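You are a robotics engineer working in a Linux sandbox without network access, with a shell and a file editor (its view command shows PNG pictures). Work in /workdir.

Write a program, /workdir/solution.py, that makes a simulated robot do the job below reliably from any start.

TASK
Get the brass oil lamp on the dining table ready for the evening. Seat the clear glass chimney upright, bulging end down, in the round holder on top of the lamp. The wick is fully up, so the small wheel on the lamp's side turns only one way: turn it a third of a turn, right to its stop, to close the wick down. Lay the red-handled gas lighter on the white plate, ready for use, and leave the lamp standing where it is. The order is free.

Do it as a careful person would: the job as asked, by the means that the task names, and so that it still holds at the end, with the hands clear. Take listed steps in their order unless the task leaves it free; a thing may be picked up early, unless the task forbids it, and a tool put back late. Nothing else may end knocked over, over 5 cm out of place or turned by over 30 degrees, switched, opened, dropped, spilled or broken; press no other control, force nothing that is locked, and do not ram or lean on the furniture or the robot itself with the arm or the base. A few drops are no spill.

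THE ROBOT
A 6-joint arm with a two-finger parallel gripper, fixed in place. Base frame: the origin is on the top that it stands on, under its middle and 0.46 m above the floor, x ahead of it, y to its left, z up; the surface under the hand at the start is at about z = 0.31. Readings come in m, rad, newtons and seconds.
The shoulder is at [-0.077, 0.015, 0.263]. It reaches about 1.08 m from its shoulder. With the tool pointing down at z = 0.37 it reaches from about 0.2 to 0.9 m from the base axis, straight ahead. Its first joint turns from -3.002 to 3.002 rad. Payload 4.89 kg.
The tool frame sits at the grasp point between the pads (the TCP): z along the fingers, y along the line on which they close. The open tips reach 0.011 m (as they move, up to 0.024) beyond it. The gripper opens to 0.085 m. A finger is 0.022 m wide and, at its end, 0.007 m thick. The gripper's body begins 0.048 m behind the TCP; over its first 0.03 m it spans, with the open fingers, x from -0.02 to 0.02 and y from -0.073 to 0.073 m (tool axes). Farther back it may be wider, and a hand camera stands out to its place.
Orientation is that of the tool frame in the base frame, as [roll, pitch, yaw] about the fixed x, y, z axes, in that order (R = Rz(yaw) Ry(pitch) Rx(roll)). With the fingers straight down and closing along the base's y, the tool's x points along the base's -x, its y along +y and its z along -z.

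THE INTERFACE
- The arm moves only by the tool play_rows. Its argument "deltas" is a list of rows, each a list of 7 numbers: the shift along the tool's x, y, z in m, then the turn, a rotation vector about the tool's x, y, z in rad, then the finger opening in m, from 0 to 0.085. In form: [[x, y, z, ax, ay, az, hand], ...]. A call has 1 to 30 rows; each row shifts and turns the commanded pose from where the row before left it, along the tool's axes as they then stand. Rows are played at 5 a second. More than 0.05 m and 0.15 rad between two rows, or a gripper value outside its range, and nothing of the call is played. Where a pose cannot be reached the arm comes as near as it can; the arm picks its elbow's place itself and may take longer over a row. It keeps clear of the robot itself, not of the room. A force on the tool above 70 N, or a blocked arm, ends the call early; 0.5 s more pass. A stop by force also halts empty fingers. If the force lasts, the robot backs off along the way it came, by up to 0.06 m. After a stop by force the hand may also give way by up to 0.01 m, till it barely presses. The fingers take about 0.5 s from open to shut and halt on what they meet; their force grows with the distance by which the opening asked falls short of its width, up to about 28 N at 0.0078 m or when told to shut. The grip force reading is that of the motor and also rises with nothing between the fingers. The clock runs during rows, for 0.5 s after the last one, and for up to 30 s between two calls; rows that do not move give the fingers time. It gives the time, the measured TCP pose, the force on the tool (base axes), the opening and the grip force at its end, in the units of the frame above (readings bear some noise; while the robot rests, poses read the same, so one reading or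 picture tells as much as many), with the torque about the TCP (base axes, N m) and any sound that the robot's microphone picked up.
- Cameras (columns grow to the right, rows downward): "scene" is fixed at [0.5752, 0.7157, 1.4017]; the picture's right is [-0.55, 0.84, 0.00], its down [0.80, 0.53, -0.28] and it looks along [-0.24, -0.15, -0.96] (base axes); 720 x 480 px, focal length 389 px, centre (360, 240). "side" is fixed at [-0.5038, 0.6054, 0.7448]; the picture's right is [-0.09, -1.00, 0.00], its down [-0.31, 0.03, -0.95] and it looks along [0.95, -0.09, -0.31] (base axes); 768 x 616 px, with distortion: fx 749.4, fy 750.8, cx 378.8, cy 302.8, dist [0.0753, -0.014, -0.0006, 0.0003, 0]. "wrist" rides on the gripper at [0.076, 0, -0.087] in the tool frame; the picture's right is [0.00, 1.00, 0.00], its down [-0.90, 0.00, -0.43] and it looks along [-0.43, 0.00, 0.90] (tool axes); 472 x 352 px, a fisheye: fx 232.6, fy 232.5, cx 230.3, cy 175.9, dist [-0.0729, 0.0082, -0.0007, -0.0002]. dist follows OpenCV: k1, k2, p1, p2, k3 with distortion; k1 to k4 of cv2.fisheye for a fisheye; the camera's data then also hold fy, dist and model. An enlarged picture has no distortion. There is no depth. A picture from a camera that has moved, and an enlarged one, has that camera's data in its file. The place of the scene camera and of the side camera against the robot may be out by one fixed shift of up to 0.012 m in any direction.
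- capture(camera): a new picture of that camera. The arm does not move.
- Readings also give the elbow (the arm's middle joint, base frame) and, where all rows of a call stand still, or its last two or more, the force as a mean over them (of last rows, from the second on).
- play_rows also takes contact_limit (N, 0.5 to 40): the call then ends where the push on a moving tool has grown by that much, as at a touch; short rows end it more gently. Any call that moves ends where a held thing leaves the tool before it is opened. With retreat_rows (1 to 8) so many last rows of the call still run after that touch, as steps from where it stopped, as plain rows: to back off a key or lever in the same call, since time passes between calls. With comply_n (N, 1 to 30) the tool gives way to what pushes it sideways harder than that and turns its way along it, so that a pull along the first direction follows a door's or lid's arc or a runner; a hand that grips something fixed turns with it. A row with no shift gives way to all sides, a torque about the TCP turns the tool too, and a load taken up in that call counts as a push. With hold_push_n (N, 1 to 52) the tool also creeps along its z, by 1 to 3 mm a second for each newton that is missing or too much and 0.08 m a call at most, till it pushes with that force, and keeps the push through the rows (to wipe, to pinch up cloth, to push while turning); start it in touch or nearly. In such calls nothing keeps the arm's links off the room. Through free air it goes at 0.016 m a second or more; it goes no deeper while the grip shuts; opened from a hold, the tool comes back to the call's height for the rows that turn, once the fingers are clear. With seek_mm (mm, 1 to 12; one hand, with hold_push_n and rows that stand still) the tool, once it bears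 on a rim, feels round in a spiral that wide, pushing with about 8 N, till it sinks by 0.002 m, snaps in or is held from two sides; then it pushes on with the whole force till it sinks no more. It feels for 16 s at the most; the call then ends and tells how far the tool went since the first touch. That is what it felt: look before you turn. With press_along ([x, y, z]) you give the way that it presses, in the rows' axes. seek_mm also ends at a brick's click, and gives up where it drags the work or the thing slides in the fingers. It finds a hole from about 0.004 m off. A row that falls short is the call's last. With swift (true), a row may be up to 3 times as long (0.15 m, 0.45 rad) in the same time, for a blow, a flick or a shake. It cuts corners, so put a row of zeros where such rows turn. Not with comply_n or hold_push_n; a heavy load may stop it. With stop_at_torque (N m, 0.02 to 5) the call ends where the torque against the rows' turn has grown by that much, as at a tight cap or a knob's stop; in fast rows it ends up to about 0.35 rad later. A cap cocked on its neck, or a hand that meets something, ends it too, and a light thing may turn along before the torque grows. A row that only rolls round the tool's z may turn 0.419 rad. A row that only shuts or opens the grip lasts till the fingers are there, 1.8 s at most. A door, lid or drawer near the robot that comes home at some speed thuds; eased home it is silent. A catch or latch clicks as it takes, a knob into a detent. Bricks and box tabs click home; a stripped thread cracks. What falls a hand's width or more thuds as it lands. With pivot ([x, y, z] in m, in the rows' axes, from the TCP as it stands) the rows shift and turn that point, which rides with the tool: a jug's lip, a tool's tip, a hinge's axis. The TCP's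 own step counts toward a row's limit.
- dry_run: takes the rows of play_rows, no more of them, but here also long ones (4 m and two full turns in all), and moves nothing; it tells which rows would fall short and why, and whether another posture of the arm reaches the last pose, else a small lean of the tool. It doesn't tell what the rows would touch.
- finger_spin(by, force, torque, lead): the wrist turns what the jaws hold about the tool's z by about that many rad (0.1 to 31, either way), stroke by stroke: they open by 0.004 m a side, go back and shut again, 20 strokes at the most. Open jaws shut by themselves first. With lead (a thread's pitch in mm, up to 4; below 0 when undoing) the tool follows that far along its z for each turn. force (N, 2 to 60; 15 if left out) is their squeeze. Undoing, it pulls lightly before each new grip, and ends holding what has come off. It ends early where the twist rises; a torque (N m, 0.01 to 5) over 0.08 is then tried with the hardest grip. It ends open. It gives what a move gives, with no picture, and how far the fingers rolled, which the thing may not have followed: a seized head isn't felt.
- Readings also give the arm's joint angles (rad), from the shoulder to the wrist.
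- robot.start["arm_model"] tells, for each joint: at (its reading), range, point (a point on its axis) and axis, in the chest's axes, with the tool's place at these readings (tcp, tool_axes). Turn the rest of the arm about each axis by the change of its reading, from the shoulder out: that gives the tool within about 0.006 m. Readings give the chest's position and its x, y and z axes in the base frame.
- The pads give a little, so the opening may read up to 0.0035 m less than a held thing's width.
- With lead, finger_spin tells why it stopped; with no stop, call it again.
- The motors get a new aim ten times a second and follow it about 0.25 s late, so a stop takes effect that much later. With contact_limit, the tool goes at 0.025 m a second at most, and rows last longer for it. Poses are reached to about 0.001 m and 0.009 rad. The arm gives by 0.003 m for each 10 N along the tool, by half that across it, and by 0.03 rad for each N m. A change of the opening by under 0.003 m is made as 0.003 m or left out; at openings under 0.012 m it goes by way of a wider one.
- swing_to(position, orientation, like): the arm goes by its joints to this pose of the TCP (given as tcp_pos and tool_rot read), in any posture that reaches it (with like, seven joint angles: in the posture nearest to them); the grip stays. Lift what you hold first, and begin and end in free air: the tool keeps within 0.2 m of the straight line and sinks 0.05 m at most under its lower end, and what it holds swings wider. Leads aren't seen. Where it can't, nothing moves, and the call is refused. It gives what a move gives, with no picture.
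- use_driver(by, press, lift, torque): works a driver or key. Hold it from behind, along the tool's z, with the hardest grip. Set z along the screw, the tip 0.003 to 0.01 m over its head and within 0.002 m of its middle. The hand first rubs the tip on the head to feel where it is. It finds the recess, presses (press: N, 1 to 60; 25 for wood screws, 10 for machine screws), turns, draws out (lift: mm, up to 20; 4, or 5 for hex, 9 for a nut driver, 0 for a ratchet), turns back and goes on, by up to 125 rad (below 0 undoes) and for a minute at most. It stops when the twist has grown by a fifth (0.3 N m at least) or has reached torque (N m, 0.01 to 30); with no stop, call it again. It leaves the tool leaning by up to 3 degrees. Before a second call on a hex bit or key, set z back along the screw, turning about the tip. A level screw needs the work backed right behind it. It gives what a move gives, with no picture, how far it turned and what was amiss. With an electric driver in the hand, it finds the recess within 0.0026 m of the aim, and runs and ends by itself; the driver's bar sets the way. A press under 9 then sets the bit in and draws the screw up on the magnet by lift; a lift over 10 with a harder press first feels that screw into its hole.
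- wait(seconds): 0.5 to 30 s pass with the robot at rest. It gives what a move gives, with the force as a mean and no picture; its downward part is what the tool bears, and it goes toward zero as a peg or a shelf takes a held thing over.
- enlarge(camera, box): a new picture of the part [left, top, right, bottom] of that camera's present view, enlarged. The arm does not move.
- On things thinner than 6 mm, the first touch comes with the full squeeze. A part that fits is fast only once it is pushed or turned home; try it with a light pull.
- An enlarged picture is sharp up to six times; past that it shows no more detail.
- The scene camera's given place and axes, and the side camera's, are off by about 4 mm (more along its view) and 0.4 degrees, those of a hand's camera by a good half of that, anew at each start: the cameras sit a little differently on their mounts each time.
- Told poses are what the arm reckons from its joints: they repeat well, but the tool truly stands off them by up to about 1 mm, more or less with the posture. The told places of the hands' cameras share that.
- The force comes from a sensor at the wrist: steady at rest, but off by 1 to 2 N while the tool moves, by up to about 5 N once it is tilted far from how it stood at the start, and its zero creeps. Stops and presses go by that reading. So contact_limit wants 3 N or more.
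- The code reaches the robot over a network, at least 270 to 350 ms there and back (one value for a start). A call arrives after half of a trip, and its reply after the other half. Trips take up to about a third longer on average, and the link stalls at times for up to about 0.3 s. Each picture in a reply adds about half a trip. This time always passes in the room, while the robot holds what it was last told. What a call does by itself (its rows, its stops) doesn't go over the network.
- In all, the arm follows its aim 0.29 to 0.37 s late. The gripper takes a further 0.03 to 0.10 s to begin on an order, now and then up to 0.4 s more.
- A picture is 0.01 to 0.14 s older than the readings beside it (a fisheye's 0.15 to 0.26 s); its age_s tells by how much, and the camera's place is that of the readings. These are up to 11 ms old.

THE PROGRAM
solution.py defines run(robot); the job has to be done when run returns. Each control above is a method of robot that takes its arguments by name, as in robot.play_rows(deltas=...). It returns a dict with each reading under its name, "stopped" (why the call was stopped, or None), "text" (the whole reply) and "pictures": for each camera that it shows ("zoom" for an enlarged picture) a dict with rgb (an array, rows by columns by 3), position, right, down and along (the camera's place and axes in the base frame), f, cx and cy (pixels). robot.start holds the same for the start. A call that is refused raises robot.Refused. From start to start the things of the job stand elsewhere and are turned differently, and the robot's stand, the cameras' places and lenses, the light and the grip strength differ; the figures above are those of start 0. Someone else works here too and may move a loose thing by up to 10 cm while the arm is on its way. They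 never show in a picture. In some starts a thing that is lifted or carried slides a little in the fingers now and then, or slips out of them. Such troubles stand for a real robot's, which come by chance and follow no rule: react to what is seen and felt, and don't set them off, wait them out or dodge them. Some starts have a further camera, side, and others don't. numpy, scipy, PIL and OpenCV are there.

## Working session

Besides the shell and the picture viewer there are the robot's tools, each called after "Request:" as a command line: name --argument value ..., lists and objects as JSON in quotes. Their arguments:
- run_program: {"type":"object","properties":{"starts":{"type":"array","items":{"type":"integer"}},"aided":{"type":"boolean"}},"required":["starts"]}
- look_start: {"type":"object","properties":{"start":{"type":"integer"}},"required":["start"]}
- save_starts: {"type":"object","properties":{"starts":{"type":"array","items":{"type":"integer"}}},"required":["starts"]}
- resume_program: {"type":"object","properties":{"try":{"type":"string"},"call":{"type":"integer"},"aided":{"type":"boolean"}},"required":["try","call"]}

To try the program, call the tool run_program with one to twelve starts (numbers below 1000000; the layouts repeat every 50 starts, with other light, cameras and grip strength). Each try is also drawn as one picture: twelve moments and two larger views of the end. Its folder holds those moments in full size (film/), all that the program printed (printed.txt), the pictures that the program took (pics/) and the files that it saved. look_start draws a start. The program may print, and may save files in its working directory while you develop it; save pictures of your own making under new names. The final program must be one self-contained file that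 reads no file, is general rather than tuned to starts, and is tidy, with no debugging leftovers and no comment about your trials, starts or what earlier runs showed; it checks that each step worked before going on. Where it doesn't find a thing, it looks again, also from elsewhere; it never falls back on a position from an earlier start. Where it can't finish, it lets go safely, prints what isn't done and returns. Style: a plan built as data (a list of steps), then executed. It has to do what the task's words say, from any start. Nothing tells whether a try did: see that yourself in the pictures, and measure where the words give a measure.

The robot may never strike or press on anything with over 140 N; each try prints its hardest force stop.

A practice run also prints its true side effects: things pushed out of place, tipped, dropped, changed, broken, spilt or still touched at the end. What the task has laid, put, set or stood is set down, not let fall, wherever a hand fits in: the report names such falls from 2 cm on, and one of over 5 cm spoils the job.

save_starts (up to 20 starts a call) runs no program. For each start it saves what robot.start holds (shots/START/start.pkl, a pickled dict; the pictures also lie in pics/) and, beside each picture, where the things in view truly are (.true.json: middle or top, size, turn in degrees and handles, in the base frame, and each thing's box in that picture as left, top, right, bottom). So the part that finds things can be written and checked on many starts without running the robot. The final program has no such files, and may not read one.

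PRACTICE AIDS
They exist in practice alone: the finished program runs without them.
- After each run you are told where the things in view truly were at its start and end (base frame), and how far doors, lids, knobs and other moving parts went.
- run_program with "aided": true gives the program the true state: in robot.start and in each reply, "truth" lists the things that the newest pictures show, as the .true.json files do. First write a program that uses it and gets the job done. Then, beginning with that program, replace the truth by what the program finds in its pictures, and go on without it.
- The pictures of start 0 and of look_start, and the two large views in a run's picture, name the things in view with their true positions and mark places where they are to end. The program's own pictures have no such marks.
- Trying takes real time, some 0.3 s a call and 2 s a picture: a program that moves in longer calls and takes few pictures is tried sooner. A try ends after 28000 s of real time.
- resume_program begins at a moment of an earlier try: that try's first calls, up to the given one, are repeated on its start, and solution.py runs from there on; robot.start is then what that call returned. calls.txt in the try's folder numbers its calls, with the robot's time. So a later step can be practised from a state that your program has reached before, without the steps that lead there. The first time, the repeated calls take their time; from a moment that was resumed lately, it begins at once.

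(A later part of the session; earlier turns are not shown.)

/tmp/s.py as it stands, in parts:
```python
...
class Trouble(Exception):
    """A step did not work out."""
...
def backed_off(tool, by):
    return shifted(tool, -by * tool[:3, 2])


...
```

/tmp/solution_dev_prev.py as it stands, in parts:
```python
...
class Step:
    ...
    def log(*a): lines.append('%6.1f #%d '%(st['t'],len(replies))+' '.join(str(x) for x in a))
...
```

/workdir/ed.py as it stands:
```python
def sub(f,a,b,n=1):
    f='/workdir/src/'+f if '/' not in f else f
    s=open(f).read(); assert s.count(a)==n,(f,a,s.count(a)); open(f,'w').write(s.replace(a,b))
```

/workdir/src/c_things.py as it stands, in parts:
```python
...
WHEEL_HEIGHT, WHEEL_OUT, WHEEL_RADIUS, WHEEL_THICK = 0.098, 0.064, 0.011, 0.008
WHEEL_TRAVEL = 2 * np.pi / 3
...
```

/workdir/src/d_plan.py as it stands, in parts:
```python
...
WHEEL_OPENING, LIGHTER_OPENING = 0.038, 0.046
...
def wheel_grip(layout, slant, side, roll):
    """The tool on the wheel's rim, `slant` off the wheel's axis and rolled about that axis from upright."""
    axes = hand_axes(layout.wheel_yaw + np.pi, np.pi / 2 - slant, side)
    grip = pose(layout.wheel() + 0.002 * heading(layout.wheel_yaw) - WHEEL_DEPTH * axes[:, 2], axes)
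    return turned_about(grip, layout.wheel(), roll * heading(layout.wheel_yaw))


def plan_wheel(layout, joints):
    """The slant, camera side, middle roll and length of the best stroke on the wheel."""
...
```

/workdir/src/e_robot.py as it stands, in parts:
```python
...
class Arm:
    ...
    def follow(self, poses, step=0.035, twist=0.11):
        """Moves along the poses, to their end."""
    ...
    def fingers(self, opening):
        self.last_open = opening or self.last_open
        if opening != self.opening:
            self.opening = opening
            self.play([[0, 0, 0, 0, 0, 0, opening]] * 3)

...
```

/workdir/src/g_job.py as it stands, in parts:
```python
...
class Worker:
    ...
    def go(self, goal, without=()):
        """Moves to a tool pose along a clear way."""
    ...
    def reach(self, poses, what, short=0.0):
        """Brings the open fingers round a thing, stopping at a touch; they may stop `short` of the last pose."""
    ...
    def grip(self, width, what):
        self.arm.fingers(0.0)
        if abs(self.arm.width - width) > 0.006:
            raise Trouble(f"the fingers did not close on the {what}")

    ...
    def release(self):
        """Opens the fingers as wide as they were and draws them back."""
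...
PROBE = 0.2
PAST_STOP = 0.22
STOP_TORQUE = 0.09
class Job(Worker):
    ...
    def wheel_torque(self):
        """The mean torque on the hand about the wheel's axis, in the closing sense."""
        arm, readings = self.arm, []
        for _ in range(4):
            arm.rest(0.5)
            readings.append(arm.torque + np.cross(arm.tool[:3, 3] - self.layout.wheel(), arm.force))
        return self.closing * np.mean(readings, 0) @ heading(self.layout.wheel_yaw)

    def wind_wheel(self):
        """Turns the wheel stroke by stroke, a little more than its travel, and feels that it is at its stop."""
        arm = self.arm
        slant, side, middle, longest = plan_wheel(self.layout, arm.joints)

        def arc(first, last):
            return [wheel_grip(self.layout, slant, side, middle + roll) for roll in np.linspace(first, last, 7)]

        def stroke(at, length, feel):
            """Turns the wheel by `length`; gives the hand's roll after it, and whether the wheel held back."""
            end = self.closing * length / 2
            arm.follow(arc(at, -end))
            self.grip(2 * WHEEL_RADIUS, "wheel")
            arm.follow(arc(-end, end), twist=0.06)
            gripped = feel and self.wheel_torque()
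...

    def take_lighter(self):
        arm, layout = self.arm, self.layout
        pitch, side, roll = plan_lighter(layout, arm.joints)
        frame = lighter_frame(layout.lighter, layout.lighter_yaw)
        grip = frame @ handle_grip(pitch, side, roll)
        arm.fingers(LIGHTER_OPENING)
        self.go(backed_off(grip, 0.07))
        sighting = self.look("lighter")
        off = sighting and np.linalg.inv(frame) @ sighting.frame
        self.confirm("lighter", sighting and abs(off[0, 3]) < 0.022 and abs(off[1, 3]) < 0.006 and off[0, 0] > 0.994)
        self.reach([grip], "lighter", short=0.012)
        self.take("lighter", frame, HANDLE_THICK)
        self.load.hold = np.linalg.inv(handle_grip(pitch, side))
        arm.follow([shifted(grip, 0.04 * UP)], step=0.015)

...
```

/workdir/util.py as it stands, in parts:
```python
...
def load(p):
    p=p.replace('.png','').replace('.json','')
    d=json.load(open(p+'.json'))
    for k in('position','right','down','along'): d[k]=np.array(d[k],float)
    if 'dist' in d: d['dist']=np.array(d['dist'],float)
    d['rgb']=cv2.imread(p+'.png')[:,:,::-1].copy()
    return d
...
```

View /workdir/runs/017_start95/film.png

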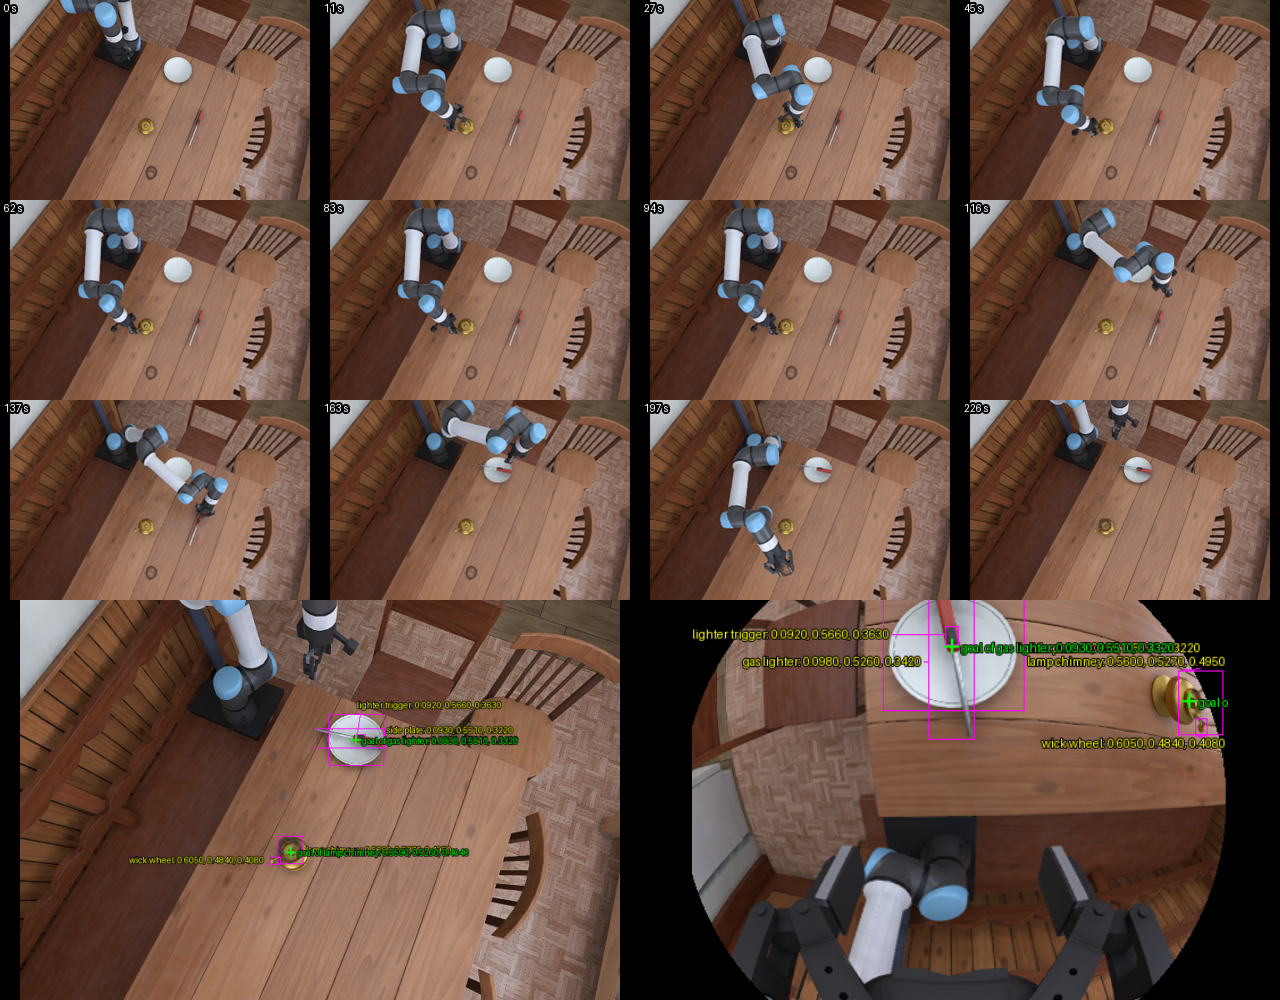

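```bash
cd /workdir && grep "torque\|plan_wheel\|grip wheel" runs/017_start86/log.txt; python3 - <<'E'
import pickle, numpy as np
R=pickle.load(open('runs/017_start86/replies.pkl','rb'))
for i in range(14,68):
    n,k,r=R[i]
    if 'tcp_pos' in r: print(i+1,n[:4],len(k.get('deltas',[])),r.get('grip_width'),r.get('mean force',r.get('ft_force')),r.get('torque'),[x.get('now') for x in r.get('truth',[]) if x['name']=='wick wheel'])
E
python3 stats.py 'runs/01[1-5]_*' | grep torque
```

```text
  23.6 #16 plan_wheel [90.  57.3  0.  46. ]
  39.0 #21 grip wheel 0.0216
  46.7 #26 torque -0.137 wound 0 true 108.2
  53.9 #31 torque -0.146 wound 0 true 108.2
  58.4 #33 grip wheel 0.0216
  68.9 #37 grip wheel 0.0216
  79.7 #41 grip wheel 0.0216
  90.2 #47 torque -0.207 wound 92 true -0.0
  97.9 #52 torque -0.153 wound 92 true -0.0
 102.2 #54 grip wheel 0.0216
 109.8 #59 torque -0.182 wound 133 true -0.0
 117.1 #64 torque -0.067 wound 133 true -0.0
17 play 3 0.0381 [-0.66, -0.77, -0.97] [0.11, -0.07, 0.02] [120.0]
18 play 11 0.0381 [-0.4, -0.4, -0.1] [0.05, -0.06, 0.03] [120.0]
19 play 13 0.0381 [-0.1, -0.1, 0.7] [0.03, -0.04, 0.01] [120.0]
20 play 1 0.0381 [0.3, 0.0, 0.1] [0.0, 0.03, 0.0] [120.0]
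21 play 3 0.0216 [-0.28, 0.4, 0.48] [0.02, 0.04, 0.0] [119.8]
22 play 6 0.0216 [-2.6, -1.7, 0.1] [0.17, -0.12, 0.03] [108.2]
23 wait 0 0.0216 [-2.45, -1.76, -0.04] [0.13, -0.02, 0.03] [108.2]
24 wait 0 0.0216 [-2.29, -1.67, -0.06] [0.19, -0.09, 0.03] [108.2]
25 wait 0 0.0216 [-2.14, -1.64, -0.04] [0.15, -0.07, 0.0] [108.2]
26 wait 0 0.0216 [-2.01, -1.64, -0.01] [0.17, -0.01, 0.03] [108.2]
27 play 3 0.0384 [-0.55, -1.21, 0.14] [0.19, -0.11, 0.02] [108.2]
28 wait 0 0.0384 [-0.28, -1.18, 0.1] [0.16, -0.09, 0.02] [108.2]
29 wait 0 0.0384 [-0.3, -1.16, 0.12] [0.2, -0.07, 0.02] [108.2]
30 wait 0 0.0384 [-0.29, -1.17, 0.15] [0.18, -0.08, 0.02] [108.2]
31 wait 0 0.0384 [-0.26, -1.14, 0.15] [0.16, -0.04, 0.01] [108.2]
32 play 7 0.0384 [0.0, -0.5, -0.4] [0.06, 0.01, -0.01] [108.2]
33 play 3 0.0216 [-0.27, -0.64, -0.42] [0.09, 0.04, 0.0] [108.5]
34 play 14 0.0216 [-1.8, -1.8, -0.4] [0.22, -0.19, 0.06] [68.5]
35 play 3 0.0384 [-0.91, -0.64, -1.16] [0.01, -0.16, 0.05] [68.5]
36 play 9 0.0384 [0.0, 0.9, -0.4] [-0.13, 0.01, 0.03] [68.5]
37 play 3 0.0216 [-0.51, 0.97, -0.54] [-0.13, -0.02, 0.03] [68.7]
38 play 14 0.0216 [-2.0, -1.9, -0.5] [0.16, -0.01, 0.06] [28.2]
39 play 3 0.0384 [-0.45, -1.24, -1.06] [0.13, -0.05, 0.04] [28.2]
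40 play 9 0.0384 [-0.3, 0.3, -0.3] [-0.06, -0.02, -0.02] [28.2]
41 play 3 0.0216 [-1.0, 0.68, -0.04] [-0.04, 0.01, 0.02] [28.5]
42 play 14 0.0216 [-0.6, -3.3, 0.8] [0.3, -0.07, 0.0] [-0.0]
43 play 1 0.0216 [-0.7, -4.6, 2.6] [0.23, -0.11, -0.11] [-0.0]
44 wait 0 0.0216 [-0.5, -4.83, 2.68] [0.16, -0.13, -0.08] [-0.0]
45 wait 0 0.0216 [-0.51, -4.68, 2.71] [0.19, -0.11, -0.09] [-0.0]
46 wait 0 0.0216 [-0.5, -4.56, 2.7] [0.25, -0.05, -0.12] [-0.0]
47 wait 0 0.0216 [-0.48, -4.4, 2.72] [0.21, -0.12, -0.06] [-0.0]
48 play 3 0.0384 [-0.34, -1.62, -0.83] [0.2, -0.1, 0.05] [-0.0]
49 wait 0 0.0384 [-0.36, -1.49, -0.94] [0.22, -0.09, 0.04] [-0.0]
50 wait 0 0.0384 [-0.33, -1.52, -0.96] [0.21, -0.08, 0.04] [-0.0]
51 wait 0 0.0384 [-0.33, -1.54, -0.95] [0.18, -0.11, 0.05] [-0.0]
52 wait 0 0.0384 [-0.36, -1.51, -0.99] [0.17, -0.1, 0.04] [-0.0]
53 play 7 0.0384 [-0.1, -0.3, -0.3] [0.03, -0.01, 0.0] [-0.0]
54 play 3 0.0216 [-1.39, -0.38, 0.7] [0.01, 0.03, 0.02] [0.3]
55 play 6 0.0216 [-0.4, -1.0, -0.1] [0.22, 0.08, 0.03] [-0.0]
56 wait 0 0.0216 [-0.88, -0.97, 0.1] [0.19, 0.07, 0.03] [-0.0]
57 wait 0 0.0216 [-0.9, -0.96, 0.08] [0.14, 0.08, 0.03] [-0.0]
58 wait 0 0.0216 [-0.9, -1.01, 0.11] [0.15, 0.02, 0.03] [-0.0]
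59 wait 0 0.0216 [-0.89, -0.95, 0.11] [0.21, 0.0, 0.03] [-0.0]
60 play 3 0.0384 [-0.1, -0.61, 0.06] [0.06, -0.03, 0.0] [-0.0]
61 wait 0 0.0384 [0.04, -0.53, 0.26] [0.06, 0.02, -0.01] [-0.0]
62 wait 0 0.0384 [0.02, -0.55, 0.24] [0.06, 0.02, 0.0] [-0.0]
63 wait 0 0.0384 [-0.03, -0.51, 0.26] [0.04, 0.02, 0.0] [-0.0]
64 wait 0 0.0384 [-0.03, -0.54, 0.26] [0.08, 0.0, 0.0] [-0.0]
65 play 1 0.0384 [-0.4, 0.0, -0.4] [0.0, -0.08, 0.0] [-0.0]
66 play 7 0.0384 [-0.4, -0.5, 0.4] [0.06, -0.07, -0.02] [-0.0]
67 play 9 0.0384 [-0.8, -1.0, -1.0] [0.16, -0.15, 0.0] [-0.0]
68 play 3 0.0852 [-0.95, -0.92, -0.83] [0.16, -0.15, 0.0] [-0.0]
torque probe               4 min [-0.06  0.  ] med [0.01 0.  ] max [0.04 0.  ] start22 start18
torque stop                4 min [ 0.13 92.  ] med [ 0.15 92.  ] max [ 0.19 92.  ] start22 start18
```

```bash
cd /workdir && python3 - <<'E'
import glob,re
for f in sorted(glob.glob('runs/0*/log.txt')):
    T=[(float(l.split()[3]),l.split()[5],l.split()[7]) for l in open(f) if ' torque ' in l]
    P=[l.split('plan_wheel')[1].strip() for l in open(f) if 'plan_wheel' in l]
    if T: print(f.split('/')[1],P,[('%.2f'%(b[0]-a[0]),a[1],a[2]) for a,b in zip(T[::2],T[1::2])])
E
```

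```text
009_start1 ['[80.  57.3  0.  46. ]'] [('0.00', '0', '108.4'), ('0.22', '92', '-0.0')]
009_start10 ['[ 90.  -57.3  25.   46. ]'] [('0.01', '0', '108.5'), ('0.26', '92', '-0.0')]
009_start12 ['[ 80.  -57.3   0.   46. ]'] [('0.00', '0', '108.5'), ('0.14', '92', '-0.0')]
009_start13 ['[ 80.  -57.3   0.   46. ]'] [('-0.01', '0', '109.3'), ('0.34', '92', '-0.0')]
009_start14 ['[80.  57.3  0.  46. ]'] [('0.00', '0', '108.2'), ('0.16', '92', '-0.0')]
009_start2 ['[ 80.  -57.3   0.   46. ]'] [('-0.06', '0', '108.5'), ('0.17', '92', '-0.0')]
009_start3 ['[80.  57.3  0.  46. ]'] [('0.02', '0', '108.4'), ('0.25', '92', '-0.0')]
009_start4 ['[100.   57.3  20.   46. ]'] [('0.00', '0', '108.4'), ('0.19', '92', '-0.0')]
009_start5 ['[ 80.  -57.3   0.   46. ]'] [('-0.01', '0', '109.0'), ('0.22', '92', '-0.0')]
009_start6 ['[80.  57.3  0.  46. ]'] [('-0.02', '0', '108.6'), ('0.16', '92', '-0.0')]
009_start7 ['[80.  57.3  0.  46. ]'] [('-0.03', '0', '108.2'), ('0.25', '92', '-0.0')]
009_start9 ['[ 80.  -57.3   0.   46. ]'] [('-0.09', '0', '107.5'), ('0.13', '92', '-0.0')]
012_start18 ['[ 80.  -57.3   0.   46. ]'] [('0.04', '0', '108.2'), ('0.19', '92', '-0.0')]
012_start20 ['[80.  57.3  0.  46. ]'] [('0.00', '0', '108.5'), ('0.18', '92', '-0.0')]
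012_start22 ['[80.  57.3  0.  46. ]'] [('-0.06', '0', '108.5'), ('0.13', '92', '-0.0')]
012_start23 ['[80.  57.3  0.  46. ]'] [('0.02', '0', '108.4'), ('0.13', '92', '-0.0')]
017_start86 ['[90.  57.3  0.  46. ]'] [('-0.01', '0', '108.2'), ('0.05', '92', '-0.0'), ('0.11', '133', '-0.0')]
017_start87 ['[ 80.  -57.3   0.   46. ]'] [('0.13', '0', '108.5'), ('-0.03', '0', '95.2'), ('0.18', '92', '-0.0')]
017_start88 ['[ 80.  -57.3   0.   46. ]'] [('-0.01', '0', '108.7'), ('0.17', '92', '-0.0')]
017_start89 ['[ 80.  -57.3   0.   46. ]'] [('-0.01', '0', '107.8'), ('0.12', '92', '-0.0')]
017_start90 ['[100.  -57.3   0.   46. ]'] [('0.01', '0', '108.2'), ('0.20', '92', '-0.0')]
017_start91 ['[ 80.  -57.3   0.   46. ]'] [('0.01', '0', '108.3'), ('0.35', '92', '-0.0')]
017_start92 ['[ 80.  -57.3   0.   46. ]'] [('0.08', '0', '108.3'), ('0.31', '92', '-0.0')]
017_start93 ['[ 80.  -57.3   0.   46. ]'] [('0.00', '0', '108.3'), ('0.25', '92', '-0.0')]
017_start95 ['[ 80.  -57.3  10.   46. ]'] [('0.05', '0', '108.4'), ('0.25', '92', '-0.0')]
017_start96 ['[ 80.  -57.3   0.   46. ]'] [('-0.00', '0', '108.3'), ('0.27', '92', '-0.0')]
017_start97 ['[ 80.  -57.3   5.   46. ]'] [('-0.03', '0', '108.8'), ('0.21', '92', '-0.0')]
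017_start98 ['[ 80.  -57.3  10.   46. ]'] [('0.01', '0', '108.6'), ('0.21', '92', '-0.0')]
```

```bash
cd /workdir && python3 - <<'E'
from ed import sub
s=open('src/g_job.py').read()
a=s.index('        def arc(first, last):'); b=s.index('    def take_lighter(self):')
s=s[:a]+'''        roll = 0.0

        def arc(first, last):
            return [wheel_grip(self.layout, slant, side, middle + by) for by in np.linspace(first, last, 7)]

        def stroke(length, feel):
            """Turns the wheel by `length` and, if it is to feel, tells whether the wheel held back."""
            nonlocal roll
            end = self.closing * length / 2
            arm.follow(arc(roll, -end))
            self.grip(2 * WHEEL_RADIUS, "wheel")
            arm.follow(arc(-end, end), twist=0.06)
            roll, gripped = end, feel and self.wheel_torque()
            arm.fingers(WHEEL_OPENING)
            return feel and self.wheel_torque() - gripped > STOP_TORQUE

        arm.fingers(WHEEL_OPENING)
        self.go(backed_off(arc(0, 0)[0], 0.05), without=["wheel"])
        self.reach(arc(0, 0)[:1], "wheel")
        if not self.wound:
            if all(stroke(PROBE, True) for _ in range(3)):
                self.closing = -self.closing
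                raise Trouble("the wheel doesn't turn this way")
            self.wound = PROBE
        held_back = False
        while not held_back:
            left = max(WHEEL_TRAVEL + PAST_STOP - self.wound, PROBE)
            strokes = np.ceil(left / longest)
            held_back = stroke(left / strokes, strokes == 1)
            self.wound += left / strokes
            if not held_back and self.wound > 1.4 * WHEEL_TRAVEL:
                raise Trouble("the wheel's stop isn't felt")
        arm.follow(arc(roll, 0))
        self.release()

'''+s[b:]
s=s.replace('''        slant, side, middle, longest = plan_wheel(self.layout, arm.joints)

        roll = 0.0
''','''        slant, side, middle, longest = plan_wheel(self.layout, arm.joints)
        roll = 0.0
''')
open('src/g_job.py','w').write(s)
E
sed -n '/def wind_wheel/,/def take_lighter/p' src/g_job.py
grep -h "Trouble" runs/00[4-9]_*/printed.txt runs/01[0-3]_*/printed.txt | sort | uniq -c; for d in runs/00[4-9]_* runs/01[0-5]_*; do if grep -q "slip\|slid\|stopped" $d/printed.txt 2>/dev/null; then echo $d; grep "slip\|slid\|stopped" $d/printed.txt | cut -c1-200; fi; done
```

```text
    def wind_wheel(self):
        """Turns the wheel stroke by stroke, a little more than its travel, and feels that it is at its stop."""
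        arm = self.arm
        slant, side, middle, longest = plan_wheel(self.layout, arm.joints)
        roll = 0.0

        def arc(first, last):
            return [wheel_grip(self.layout, slant, side, middle + by) for by in np.linspace(first, last, 7)]

        def stroke(length, feel):
            """Turns the wheel by `length` and, if it is to feel, tells whether the wheel held back."""
            nonlocal roll
            end = self.closing * length / 2
            arm.follow(arc(roll, -end))
            self.grip(2 * WHEEL_RADIUS, "wheel")
            arm.follow(arc(-end, end), twist=0.06)
            roll, gripped = end, feel and self.wheel_torque()
            arm.fingers(WHEEL_OPENING)
            return feel and self.wheel_torque() - gripped > STOP_TORQUE

        arm.fingers(WHEEL_OPENING)
        self.go(backed_off(arc(0, 0)[0], 0.05), without=["wheel"])
        self.reach(arc(0, 0)[:1], "wheel")
        if not self.wound:
            if all(stroke(PROBE, True) for _ in range(3)):
                self.closing = -self.closing
                raise Trouble("the wheel doesn't turn this way")
            self.wound = PROBE
        held_back = False
        while not held_back:
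            left = max(WHEEL_TRAVEL + PAST_STOP - self.wound, PROBE)
            strokes = np.ceil(left / longest)
            held_back = stroke(left / strokes, strokes == 1)
            self.wound += left / strokes
            if not held_back and self.wound > 1.4 * WHEEL_TRAVEL:
                raise Trouble("the wheel's stop isn't felt")
        arm.follow(arc(roll, 0))
        self.release()

    def take_lighter(self):
      1     raise Trouble("the arm fell short of its aim")
      1 <run_path>.Trouble: the arm fell short of its aim
      4 Trouble in 'find the things on the table': the chimney is nowhere to be seen
      2 Trouble in 'lay the lighter on the plate': aborted on purpose
      2 Trouble in 'lay the lighter on the plate': the arm was stopped: stopped in row 5: the held thing left the tool; the commanded pose is now the measured one
      4 Trouble in 'lay the lighter on the plate': the lighter isn't seen where it was
      1 Trouble in 'lay the lighter on the plate': the plate isn't seen where it was
      1 Trouble in 'seat the chimney in the holder': the arm was stopped: stopped in row 6: the held thing left the tool; the commanded pose is now the measured one
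      1 Trouble in 'seat the chimney in the holder': the arm was stopped: stopped in row 8: the held thing left the tool; the commanded pose is now the measured one
      4 Trouble in 'seat the chimney in the holder': the chimney can't be made out from close by
      2 Trouble in 'seat the chimney in the holder': the chimney has slid too far down in the fingers
      3 Trouble in 'seat the chimney in the holder': the chimney is nowhere to be seen
      6 Trouble in 'seat the chimney in the holder': the lamp isn't seen where it was
      4 Trouble in 'seat the chimney in the holder': toppled on purpose
runs/004_start0
dict_keys(['stopped', 'text', 'clock', 'tcp_pos', 'tool_rot', 'ft_force', 'torque', 'grip_width', 'finger_force', 'joint angles', 'elbow', 'chest position', 'chest axes', 'truth', 'pictures', 'arm_mod
dict_keys(['stopped', 'text', '4.80 times; it has an f, cx and cy of its own', 'truth', 'pictures'])
taken dict_keys(['stopped', 'text', 'taken', 'truth', 'pictures'])
{'stopped': None, 'text': 'would fall short: row 2 (row 2: joint 3 at its end (1 is at the shoulder); short by 0.618 m and 0.0 rad; no clear posture reaches the last pose from here)', 'would fall shor
{'stopped': None, 'text': "clock: 6.8\ntcp_pos: [-0.0027, 0.3867, 0.6623]\ntool_rot: [3.141, -0.002, 3.142]\nft_force: [0.2, -0.1, 0.4]\ntorque: [-0.01, 0.03, 0.02]\ngrip_width: 0.0199\nfinger_force: 
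runs/006_start11
  total 19.1 wheel 100.8 stopped in row 13: the torque grew by the amount a [-0.08 -0.06 -0.08] [-0.4  1.1  0.3]
  total 26.2 wheel 93.6 stopped in row 7: the torque grew by the amount as [-0.07 -0.09 -0.12] [-0.   0.6 -0.1]
  total 45.7 wheel 74.3 stopped in row 14: the torque grew by the amount a [-0.21 -0.21 -0.2 ] [0.1 1.5 0.3]
  total 50.6 wheel 68.8 stopped in row 6: the torque grew by the amount as [-0.1  -0.12 -0.08] [ 0.8  0.5 -0.5]
  total 73.3 wheel 46.0 stopped in row 16: the torque grew by the amount a [-0.1  -0.11 -0.1 ] [ 0.3  1.1 -0.4]
  total 118.2 wheel 1.6 stopped in row 20: the torque grew by the amount a [-0.1  -0.07 -0.09] [ 1.5  0.2 -0.4]
  total 120.1 wheel 0.5 stopped in row 4: the torque grew by the amount as [-0.16 -0.14 -0.17] [ 1.8  0.8 -0.5]
  total 120.9 wheel 0.6 stopped in row 4: the torque grew by the amount as [-0.11 -0.14 -0.12] [ 0.5  1.4 -0.4]
  total 121.8 wheel 0.5 stopped in row 3: the torque grew by the amount as [-0.17 -0.16 -0.15] [ 0.4  1.8 -0.6]
  total 122.6 wheel 0.8 stopped in row 4: the torque grew by the amount as [-0.15 -0.14 -0.14] [ 0.1  1.5 -0. ]
  total 122.8 wheel 0.2 stopped in row 3: the torque grew by the amount as [-0.14 -0.15 -0.12] [ 0.8  0.7 -0.7]
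  total 123.5 wheel 0.6 stopped in row 4: the torque grew by the amount as [-0.12 -0.08 -0.14] [ 2.3  0.3 -0.9]
  total 124.3 wheel 0.3 stopped in row 4: the torque grew by the amount as [-0.17 -0.13 -0.17] [ 0.2  1.6 -0.7]
  total 124.7 wheel 0.4 stopped in row 3: the torque grew by the amount as [-0.03 -0.04 -0.04] [ 0.6  0.3 -0.8]
  total 125.4 wheel 0.6 stopped in row 3: the torque grew by the amount as [-0.02 -0.04  0.01] [-0.6  0.6 -1. ]
  total 126.3 wheel 0.5 stopped in row 3: the torque grew by the amount as [-0.07 -0.08 -0.07] [ 0.6  0.5 -0.4]
  total 126.9 wheel 0.8 stopped in row 4: the torque grew by the amount as [-0.09 -0.08 -0.09] [ 1.5  0.5 -0.8]
  total 128.0 wheel 0.9 stopped in row 4: the torque grew by the amount as [-0.08 -0.08 -0.09] [ 1.6  0.1 -0.7]
  total 129.3 wheel 0.9 stopped in row 4: the torque grew by the amount as [-0.06 -0.   -0.04] [ 1.2  0.2 -0.9]
  total 130.5 wheel 0.4 stopped in row 4: the torque grew by the amount as [-0.09 -0.09 -0.08] [ 0.8  1.1 -1. ]
  total 130.9 wheel 0.4 stopped in row 3: the torque grew by the amount as [-0.21 -0.23 -0.19] [0.9 1.5 0.1]
  total 131.7 wheel 1.5 stopped in row 4: the torque grew by the amount as [-0.04 -0.02 -0.02] [ 1.4 -0.2 -0.4]
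  total 133.4 wheel 0.2 stopped in row 4: the torque grew by the amount as [-0.07 -0.08 -0.07] [ 1.6  0.2 -0.8]
  total 133.8 wheel 0.1 stopped in row 3: the torque grew by the amount as [-0.04  0.02  0.  ] [ 1.2  0.2 -1.3]
  total 134.3 wheel 0.1 stopped in row 4: the torque grew by the amount as [-0.04 -0.02  0.  ] [ 2.1 -0.2 -1.2]
  total 134.5 wheel 0.1 stopped in row 3: the torque grew by the amount as [-0.03 -0.07 -0.07] [ 0.1  0.6 -0.9]
  total 135.0 wheel 0.1 stopped in row 1: the torque grew by the amount as [-0.08 -0.09 -0.09] [ 1.6 -0.1 -1.1]
touch t 302.6 w 0.022 stop stopped in row 10: the force on the tool changed by as much as was asked; the commanded pose now lies on the row's line, as far along as the tool got wheel 0.1 [0.477, 0.586
touch t 340.7 w 0.0377 stop stopped in row 9: the force on the tool changed by as much as was asked; the commanded pose now lies on the row's line, as far along as the tool got wheel 0.1 [0.477, 0.586
runs/006_start19
  total 7.5 wheel 112.0 stopped in row 6: the torque grew by the amount as [0.02 0.02 0.01] [-0.5 -0.9 -0.9]
  total 23.3 wheel 96.2 stopped in row 12: the torque grew by the amount a [ 0.02 -0.   -0.  ] [ 0.2 -0.1 -0.7]
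  total 38.5 wheel 81.1 stopped in row 11: the torque grew by the amount a [-0.13 -0.1  -0.1 ] [ 0.7  1.1 -0.3]
  total 66.7 wheel 53.2 stopped in row 15: the torque grew by the amount a [ 0.   -0.01  0.02] [ 0.3 -0.3 -0.2]
  total 78.3 wheel 41.5 stopped in row 9: the torque grew by the amount as [-0.01 -0.02 -0.04] [ 0.3  0.2 -0.2]
  total 92.0 wheel 27.8 stopped in row 11: the torque grew by the amount a [-0.13 -0.16 -0.12] [ 0.9  1.5 -0.6]
  total 110.3 wheel 9.5 stopped in row 14: the torque grew by the amount a [-0.07 -0.08 -0.06] [ 0.3 -0.4 -0.7]
  total 120.4 wheel 1.2 stopped in row 9: the torque grew by the amount as [-0.09 -0.05  0.  ] [ 0.6 -1.4 -0.4]
  total 122.0 wheel 0.4 stopped in row 4: the torque grew by the amount as [-0.02 -0.06 -0.05] [ 0.7 -0.  -0.1]
  total 122.7 wheel 0.4 stopped in row 4: the torque grew by the amount as [-0.03  0.03 -0.02] [ 0.7  0.3 -0.2]
  total 123.3 wheel 0.0 stopped in row 3: the torque grew by the amount as [-0.05 -0.05 -0.05] [ 0.7  0.4 -0.2]
  total 123.5 wheel 0.2 stopped in row 3: the torque grew by the amount as [-0.02 -0.04  0.01] [ 0.2 -1.4 -0.6]
  total 123.8 wheel 0.1 stopped in row 3: the torque grew by the amount as [0.05 0.07 0.02] [-0.6 -1.8 -0.9]
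  total 123.8 wheel 0.0 stopped in row 3: the torque grew by the amount as [-0.06 -0.02  0.04] [-0.4 -2.2 -0.2]
  total 123.9 wheel 0.0 stopped in row 3: the torque grew by the amount as [-0.04 -0.02 -0.06] [ 0.  -1.7 -1. ]
  total 123.9 wheel 0.0 stopped in row 3: the torque grew by the amount as [-0.15 -0.13 -0.06] [ 0.6 -1.8 -1. ]
  total 124.4 wheel 0.1 stopped in row 3: the torque grew by the amount as [ 0.02 -0.02  0.04] [ 0.  -1.4 -1.1]
  total 124.3 wheel 0.0 stopped in row 3: the torque grew by the amount as [-0.14 -0.17 -0.1 ] [ 0.5 -2.1 -0.5]
  total 124.4 wheel -0.0 stopped in row 3: the torque grew by the amount as [-0.1  -0.1  -0.15] [ 0.2 -1.8 -0.7]
  total 124.4 wheel -0.0 stopped in row 3: the torque grew by the amount as [-0.1  -0.13 -0.09] [ 0.3 -2.  -0.7]
  total 124.4 wheel 0.0 stopped in row 3: the torque grew by the amount as [-0.08 -0.08 -0.04] [ 0.1 -2.1 -0.6]
  total 124.8 wheel 0.3 stopped in row 3: the torque grew by the amount as [-0.03 -0.01 -0.01] [ 0.3 -1.8 -0.9]
  total 125.3 wheel 0.1 stopped in row 4: the torque grew by the amount as [-0.07 -0.04 -0.1 ] [ 1.  -2.7 -1. ]
  total 125.4 wheel 0.0 stopped in row 3: the torque grew by the amount as [ 0.   -0.06 -0.02] [-0.4 -1.9 -0.8]
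  total 125.4 wheel 0.0 stopped in row 3: the torque grew by the amount as [-0.11  0.02 -0.03] [-0.2 -2.1 -0.8]
  total 125.5 wheel 0.0 stopped in row 3: the torque grew by the amount as [-0.07 -0.07 -0.1 ] [ 0.8 -1.6 -0.8]
  total 125.9 wheel 0.0 stopped in row 3: the torque grew by the amount as [-0.01 -0.01 -0.04] [ 0.3 -1.5 -0.7]
  total 126.0 wheel 0.0 stopped in row 3: the torque grew by the amount as [0.02 0.01 0.08] [-0.2 -1.7 -0.6]
  total 126.2 wheel 0.1 stopped in row 3: the torque grew by the amount as [0.06 0.08 0.08] [-0.3 -1.8 -0.2]
  total 126.2 wheel -0.0 stopped in row 3: the torque grew by the amount as [-0.09 -0.08 -0.05] [ 0.1 -2.1 -0.7]
  total 126.2 wheel -0.0 stopped in row 3: the torque grew by the amount as [-0.02 -0.07 -0.04] [-0.2 -1.8 -0.9]
  total 126.4 wheel 0.2 stopped in row 3: the torque grew by the amount as [-0.03 -0.04 -0.03] [ 0.  -2.3 -0.7]
  total 126.7 wheel -0.0 stopped in row 3: the torque grew by the amount as [ 0.01 -0.02 -0.01] [-0.  -2.2 -0.4]
  total 126.8 wheel -0.0 stopped in row 3: the torque grew by the amount as [-0.04 -0.09 -0.07] [ 0.2 -2.1 -0.6]
  total 126.7 wheel -0.0 stopped in row 2: the torque grew by the amount as [-0.08 -0.09 -0.09] [ 0.1 -1.8 -0.8]
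  total 126.7 wheel 0.0 stopped in row 3: the torque grew by the amount as [-0.09 -0.15 -0.09] [ 0.2 -2.8 -0.8]
  total 126.8 wheel 0.2 stopped in row 3: the torque grew by the amount as [-0.08 -0.01 -0.09] [ 0.5 -1.  -0.8]
  total 127.4 wheel 0.1 stopped in row 4: the torque grew by the amount as [0.02 0.04 0.01] [ 0.5 -2.5 -0.6]
  total 127.5 wheel -0.0 stopped in row 4: the torque grew by the amount as [-0.11 -0.08 -0.01] [ 0.1 -2.4 -1. ]
  total 127.8 wheel -0.0 stopped in row 3: the torque grew by the amount as [-0.16 -0.16 -0.14] [ 0.7 -1.6 -0.7]
  total 127.8 wheel 0.0 stopped in row 3: the torque grew by the amount as [-0.15 -0.11 -0.15] [ 0.7 -1.2 -0.7]
  total 128.1 wheel 0.0 stopped in row 3: the torque grew by the amount as [-0.04 -0.05 -0.08] [ 0.1 -2.2 -0.9]
  total 128.2 wheel 0.0 stopped in row 3: the torque grew by the amount as [-0.05  0.03 -0.03] [ 0.3 -2.  -0.7]
  total 128.3 wheel 0.0 stopped in row 3: the torque grew by the amount as [-0.03 -0.04 -0.04] [-0.2 -1.9 -0.8]
  total 128.4 wheel -0.0 stopped in row 3: the torque grew by the amount as [-0.04 -0.11 -0.05] [-0.1 -2.3 -0.6]
  total 128.3 wheel -0.0 stopped in row 3: the torque grew by the amount as [-0.11 -0.12 -0.07] [ 0.1 -2.3 -0.9]
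  total 128.5 wheel 0.2 stopped in row 3: the torque grew by the amount as [0.09 0.1  0.04] [-0.1 -1.9 -0.5]
  total 128.8 wheel 0.1 stopped in row 3: the torque grew by the amount as [0.01 0.02 0.02] [-0.7 -2.6 -0.7]
  total 128.8 wheel -0.0 stopped in row 3: the torque grew by the amount as [-0.05 -0.07 -0.09] [-0.2 -2.8 -0.9]
  total 128.8 wheel 0.0 stopped in row 3: the torque grew by the amount as [-0.03 -0.08 -0.06] [-0.2 -2.4 -0.9]
  total 128.8 wheel 0.0 stopped in row 3: the torque grew by the amount as [-0.1  -0.12 -0.11] [ 0.1 -2.4 -0.9]
  total 128.9 wheel 0.0 stopped in row 3: the torque grew by the amount as [-0.11 -0.08 -0.05] [ 0.9 -1.6 -0.7]
  total 128.9 wheel 0.0 stopped in row 3: the torque grew by the amount as [-0.16 -0.13 -0.1 ] [ 0.1 -2.2 -1. ]
  total 129.2 wheel 0.0 stopped in row 3: the torque grew by the amount as [0.03 0.06 0.07] [-0.1 -2.3 -0.4]
  total 129.3 wheel 0.0 stopped in row 3: the torque grew by the amount as [-0.09 -0.03 -0.03] [ 0.3 -2.3 -0.5]
  total 129.3 wheel 0.0 stopped in row 3: the torque grew by the amount as [0.02 0.03 0.01] [-0.1 -2.4 -0.4]
  total 129.4 wheel -0.0 stopped in row 3: the torque grew by the amount as [0.05 0.07 0.06] [-1.2 -2.5 -0.9]
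  total 129.5 wheel 0.1 stopped in row 3: the torque grew by the amount as [-0.08 -0.03 -0.02] [ 0.2 -2.1 -1.1]
  total 129.8 wheel 0.0 stopped in row 3: the torque grew by the amount as [-0.07 -0.05 -0.07] [ 0.4 -1.5 -1. ]
  total 129.8 wheel -0.0 stopped in row 3: the torque grew by the amount as [-0.03 -0.02 -0.05] [-0.5 -2.5 -0.5]
  total 129.8 wheel -0.0 stopped in row 3: the torque grew by the amount as [-0.05 -0.11 -0.09] [ 0.1 -2.1 -0.5]
  total 129.8 wheel -0.0 stopped in row 2: the torque grew by the amount as [-0.07 -0.04 -0.04] [ 0.3 -1.9 -0.3]
  total 130.0 wheel 0.1 stopped in row 3: the torque grew by the amount as [-0.08 -0.03 -0.02] [-0.2 -2.1 -0.5]
  total 130.3 wheel 0.1 stopped in row 3: the torque grew by the amount as [ 0.01  0.   -0.01] [ 0.5 -2.4 -0.2]
  total 130.4 wheel 0.0 stopped in row 3: the torque grew by the amount as [-0.03 -0.04 -0.05] [ 0.3 -2.4 -0.5]
  total 130.5 wheel 0.0 stopped in row 3: the torque grew by the amount as [-0.01 -0.01 -0.03] [ 0.7 -1.8 -0.4]
  total 130.7 wheel 0.2 stopped in row 3: the torque grew by the amount as [0.08 0.03 0.02] [ 0.6 -1.8 -0.2]
  total 131.2 wheel -0.0 stopped in row 3: the torque grew by the amount as [-0.07 -0.02 -0.07] [ 0.8 -2.8 -0.7]
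  total 131.3 wheel -0.0 stopped in row 3: the torque grew by the amount as [-0.07 -0.06 -0.02] [ 0.2 -2.4 -0.1]
  total 131.4 wheel 0.2 stopped in row 3: the torque grew by the amount as [0.06 0.04 0.06] [-0.4 -2.2 -0.3]
  total 131.9 wheel -0.0 stopped in row 3: the torque grew by the amount as [ 0.01 -0.02 -0.02] [ 0.4 -2.5 -0.5]
  total 132.0 wheel 0.2 stopped in row 3: the torque grew by the amount as [0.03 0.07 0.04] [-0.  -2.8 -0.3]
  total 132.3 wheel 0.1 stopped in row 3: the torque grew by the amount as [-0.01  0.03 -0.03] [ 0.3 -2.6 -0.3]
  total 132.4 wheel 0.0 stopped in row 3: the torque grew by the amount as [-0.09 -0.06 -0.06] [ 0.1 -2.4 -0.1]
  total 132.4 wheel -0.0 stopped in row 3: the torque grew by the amount as [-0.11 -0.12 -0.11] [-0.2 -2.6  0.1]
  total 132.4 wheel 0.0 stopped in row 3: the torque grew by the amount as [-0.02 -0.01 -0.02] [-0.2 -2.1 -0.4]
  total 132.6 wheel 0.3 stopped in row 3: the torque grew by the amount as [-0.04 -0.02 -0.04] [-0.2 -2.  -0.5]
  total 133.2 wheel -0.0 stopped in row 4: the torque grew by the amount as [-0.05 -0.01 -0.07] [-0.4 -2.5 -0.6]
  total 133.2 wheel -0.0 stopped in row 3: the torque grew by the amount as [-0.06 -0.1  -0.  ] [ 0.2 -2.5 -0.5]
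  total 133.1 wheel 0.0 stopped in row 3: the torque grew by the amount as [-0.   -0.07 -0.08] [-0.1 -2.3 -0.4]
  total 133.2 wheel -0.0 stopped in row 3: the torque grew by the amount as [-0.05 -0.08  0.02] [ 0.1 -2.5 -0.5]
  total 133.2 wheel 0.0 stopped in row 3: the torque grew by the amount as [0.06 0.06 0.02] [-0.3 -3.  -0.8]
  total 133.3 wheel 0.0 stopped in row 3: the torque grew by the amount as [0.03 0.01 0.03] [-0.1 -2.1 -0.7]
  total 133.3 wheel 0.0 stopped in row 3: the torque grew by the amount as [-0.09  0.04  0.01] [-0.2 -2.3 -0.3]
  total 133.5 wheel 0.0 stopped in row 3: the torque grew by the amount as [-0.01 -0.04  0.01] [ 0.3 -2.  -0.3]
  total 133.5 wheel 0.0 stopped in row 3: the torque grew by the amount as [-0.02  0.02  0.03] [-0.3 -2.6 -0.1]
  total 133.9 wheel 0.0 stopped in row 3: the torque grew by the amount as [0.07 0.06 0.08] [-0.1 -2.  -0.3]
  total 133.9 wheel 0.0 stopped in row 3: the torque grew by the amount as [0.03 0.05 0.07] [-0.6 -2.4 -0.2]
  total 133.9 wheel 0.0 stopped in row 3: the torque grew by the amount as [0.1  0.11 0.1 ] [-0.5 -2.1  0.3]
  total 133.9 wheel 0.0 stopped in row 3: the torque grew by the amount as [-0.03 -0.05  0.  ] [-0.2 -2.  -0.2]
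  total 134.0 wheel -0.0 stopped in row 3: the torque grew by the amount as [-0.07 -0.04 -0.01] [-0.5 -2.5 -0.4]
  total 134.1 wheel 0.1 stopped in row 3: the torque grew by the amount as [0.   0.04 0.02] [-0.5 -2.1 -0.5]
  total 134.3 wheel 0.0 stopped in row 4: the torque grew by the amount as [0.06 0.05 0.02] [-0.4 -1.9 -0.4]
  total 134.3 wheel 0.0 stopped in row 4: the torque grew by the amount as [0.03 0.04 0.04] [-0.6 -2.1 -0.2]
  total 134.5 wheel -0.0 stopped in row 1: the torque grew by the amount as [-0.01  0.05  0.01] [-0.4 -2.5 -0.4]
  total 134.6 wheel 0.0 stopped in row 1: the torque grew by the amount as [-0.03 -0.06 -0.05] [ 0.1 -2.  -0.7]
  total 134.7 wheel 0.0 stopped in row 4: the torque grew by the amount as [-0.   -0.   -0.01] [-0.1 -1.4 -0.5]
  total 135.0 wheel 0.0 stopped in row 1: the torque grew by the amount as [-0.06 -0.06 -0.11] [ 0.8 -2.5 -0.5]
touch t 1407.5 w 0.0221 stop stopped in row 9: the force on the tool changed by as much as was asked; the commanded pose now lies on the row's line, as far along as the tool got wheel 0.1 [0.443, 0.64
TROUBLE the arm was stopped: stopped in row 8: the held thing left the tool; the commanded pose is now the measured one clock: 1433.1
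stopped in row 8: the held thing left the tool; the commanded pose is now the measured one {'lamp chimney': {'name': 'lamp chimney', 'centre': [0.577, 0.56, 0.4], 'size': [0.072, 0.072, 0.18], 'yaw': 
runs/006_start21
  total 119.5 wheel 1.8 stopped in row 20: the torque grew by the amount a [ 0.01 -0.03 -0.05] [-0.5 -0.1  0.3]
  total 122.7 wheel 1.0 stopped in row 5: the torque grew by the amount as [0.04 0.07 0.04] [-0.6 -0.  -0.6]
  total 123.8 wheel 1.4 stopped in row 4: the torque grew by the amount as [0.06 0.03 0.06] [-0.5  0.1 -0.2]
  total 126.1 wheel 0.8 stopped in row 5: the torque grew by the amount as [0.11 0.09 0.07] [-0.1 -0.3 -0.2]
  total 127.1 wheel 0.9 stopped in row 4: the torque grew by the amount as [0.07 0.04 0.02] [-0.6 -0.3 -0.1]
  total 128.3 wheel 1.4 stopped in row 4: the torque grew by the amount as [-0.09 -0.12 -0.12] [-1.  1.  0.]
  total 130.3 wheel 1.7 stopped in row 5: the torque grew by the amount as [-0.13 -0.11 -0.14] [-1.   1.1 -0.2]
  total 132.8 wheel 0.9 stopped in row 5: the torque grew by the amount as [-0.14 -0.08 -0.11] [-0.8  0.7 -0.2]
  total 134.4 wheel 0.7 stopped in row 4: the torque grew by the amount as [-0.09 -0.05 -0.06] [-1.   0.6 -0. ]
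  total 135.3 wheel 0.3 stopped in row 4: the torque grew by the amount as [-0.02 -0.04  0.  ] [-0.2  0.5  0. ]
touch t 170.6 w 0.022 stop stopped in row 10: the force on the tool changed by as much as was asked; the commanded pose now lies on the row's line, as far along as the tool got wheel 0.4 [0.378, -0.31
touch t 208.5 w 0.0392 stop stopped in row 13: the force on the tool changed by as much as was asked; the commanded pose now lies on the row's line, as far along as the tool got wheel 0.4 [0.378, -0.3
runs/006_start29
  total 1.7 wheel 118.2 stopped in row 4: the torque grew by the amount as [-0.13 -0.12 -0.13] [ 2.4 -0.7  0.9]
chest axes: [[1.0, 0.0, 0.0], [0.0, 1.0, 0.0], [0.0, 0.0, 1.0]] {'lamp chimney': {'name': 'lamp chimney', 'centre': [0.486, 0.603, 0.4], 'size': [0.072, 0.072, 0.18], 'yaw': -177.0, 'tilt': 0, 'foot_t
runs/006_start33
  total 40.5 wheel 79.1 stopped in row 26: the torque grew by the amount a [-0.08 -0.06 -0.1 ] [0.7 0.7 0.9]
  total 56.7 wheel 62.4 stopped in row 8: the torque grew by the amount as [-0.01 -0.03 -0.04] [0.2 0.4 0.4]
  total 117.3 wheel 1.4 stopped in row 18: the torque grew by the amount a [-0.02 -0.03 -0.02] [-0.4  1.   0.6]
  total 119.1 wheel 0.7 stopped in row 4: the torque grew by the amount as [-0.09 -0.03 -0.02] [-0.1  0.9  0.4]
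  total 120.0 wheel 1.0 stopped in row 4: the torque grew by the amount as [-0.01 -0.07 -0.09] [0.5 1.3 0.8]
  total 121.8 wheel 0.5 stopped in row 4: the torque grew by the amount as [-0.08 -0.07 -0.05] [0.1 1.  0.8]
  total 122.7 wheel 0.4 stopped in row 4: the torque grew by the amount as [-0.09 -0.12 -0.06] [0.4 1.5 0.7]
  total 123.1 wheel 0.4 stopped in row 3: the torque grew by the amount as [0.07 0.07 0.11] [0.  0.5 0. ]
  total 124.1 wheel 0.9 stopped in row 3: the torque grew by the amount as [0.05 0.09 0.08] [ 0.1 -0.   0.4]
  total 125.8 wheel 1.5 stopped in row 4: the torque grew by the amount as [-0.01  0.01  0.02] [ 1.2 -0.3  0.3]
  total 128.2 wheel 0.6 stopped in row 4: the torque grew by the amount as [0.04 0.02 0.06] [1.4 0.3 0.3]
  total 129.2 wheel 0.5 stopped in row 4: the torque grew by the amount as [ 0.02 -0.03 -0.01] [1.4 0.4 0.1]
  total 129.7 wheel 0.7 stopped in row 3: the torque grew by the amount as [0.07 0.06 0.07] [ 0.9 -0.8  0.2]
  total 131.2 wheel 1.2 stopped in row 4: the torque grew by the amount as [0.07 0.09 0.08] [-0.2 -0.2  0.4]
  total 132.7 wheel 0.5 stopped in row 4: the torque grew by the amount as [ 0.   -0.    0.01] [0.2 0.  0.1]
  total 133.7 wheel 0.6 stopped in row 4: the torque grew by the amount as [0.07 0.04 0.05] [ 0.3 -0.   0.1]
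  total 134.7 wheel 0.1 stopped in row 4: the torque grew by the amount as [0.06 0.07 0.07] [ 0.6  0.5 -0.1]
  total 135.1 wheel 0.0 stopped in row 1: the torque grew by the amount as [-0.05 -0.02 -0.02] [0.2 0.2 0.1]
touch t 234.8 w 0.0218 stop stopped in row 10: the force on the tool changed by as much as was asked; the commanded pose now lies on the row's line, as far along as the tool got wheel -0.0 [0.492, 0.6
touch t 266.2 w 0.0407 stop stopped in row 14: the force on the tool changed by as much as was asked; the commanded pose now lies on the row's line, as far along as the tool got wheel 0.0 [0.492, 0.64
runs/006_start8
  total 119.1 wheel 2.1 stopped in row 14: the torque grew by the amount a [ 0.01 -0.01 -0.02] [ 1.2  0.1 -1.5]
  total 121.8 wheel 0.7 stopped in row 5: the torque grew by the amount as [0.13 0.12 0.12] [ 0.9 -0.2 -1.4]
  total 122.8 wheel 0.4 stopped in row 4: the torque grew by the amount as [0.07 0.06 0.07] [ 1.   0.1 -1.3]
  total 123.4 wheel 0.3 stopped in row 4: the torque grew by the amount as [ 0.04  0.05 -0.11] [ 0.9  1.3 -1.4]
  total 124.3 wheel 0.7 stopped in row 4: the torque grew by the amount as [0.18 0.22 0.14] [ 0.8 -0.2 -0.9]
  total 125.6 wheel 0.8 stopped in row 4: the torque grew by the amount as [-0.05 -0.01 -0.02] [ 1.8 -0.2 -0.7]
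  total 126.8 wheel 1.3 stopped in row 4: the torque grew by the amount as [-0.08 -0.06 -0.07] [ 1.7 -0.4 -1.2]
  total 128.3 wheel 0.5 stopped in row 4: the torque grew by the amount as [-0.08 -0.02 -0.03] [ 1.1  0.4 -1.1]
  total 129.2 wheel 0.4 stopped in row 4: the torque grew by the amount as [-0.03 -0.06 -0.08] [ 1.6  0.5 -1.2]
  total 130.1 wheel 0.4 stopped in row 4: the torque grew by the amount as [-0.06 -0.05 -0.04] [ 1.7  1.2 -1.4]
  total 130.5 wheel 1.3 stopped in row 4: the torque grew by the amount as [-0.09 -0.07 -0.05] [ 0.4  0.4 -1.6]
  total 132.5 wheel 1.0 stopped in row 5: the torque grew by the amount as [-0.07 -0.08 -0.12] [ 1.4  0.5 -1.1]
  total 134.1 wheel 0.1 stopped in row 4: the torque grew by the amount as [-0.06 -0.13 -0.06] [ 1.5  0.5 -1.2]
  total 134.6 wheel 0.1 stopped in row 4: the torque grew by the amount as [-0.02  0.   -0.03] [ 1.2  0.8 -1.2]
touch t 234.9 w 0.022 stop stopped in row 10: the force on the tool changed by as much as was asked; the commanded pose now lies on the row's line, as far along as the tool got wheel 0.0 [0.553, 0.647
touch t 266.6 w 0.0408 stop stopped in row 14: the force on the tool changed by as much as was asked; the commanded pose now lies on the row's line, as far along as the tool got wheel 0.0 [0.553, 0.64
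runs/009_start13
Trouble in 'seat the chimney in the holder': the arm was stopped: stopped in row 6: the held thing left the tool; the commanded pose is now the measured one
runs/009_start5
Trouble in 'lay the lighter on the plate': the arm was stopped: stopped in row 5: the held thing left the tool; the commanded pose is now the measured one
runs/009_start6
Trouble in 'seat the chimney in the holder': the arm was stopped: stopped in row 8: the held thing left the tool; the commanded pose is now the measured one
runs/011_start17
Trouble in 'seat the chimney in the holder': the chimney has slid too far down in the fingers
runs/012_start23
Trouble in 'lay the lighter on the plate': the arm was stopped: stopped in row 5: the held thing left the tool; the commanded pose is now the measured one
runs/013_start27
Trouble in 'seat the chimney in the holder': the chimney has slid too far down in the fingers
runs/014_start23
Trouble in 'lay the lighter on the plate': the arm was stopped: stopped in row 8: the held thing left the tool; the commanded pose is now the measured one
runs/015_start25
Trouble in 'lay the lighter on the plate': the arm was stopped: stopped in row 5: the held thing left the tool; the commanded pose is now the measured one
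```

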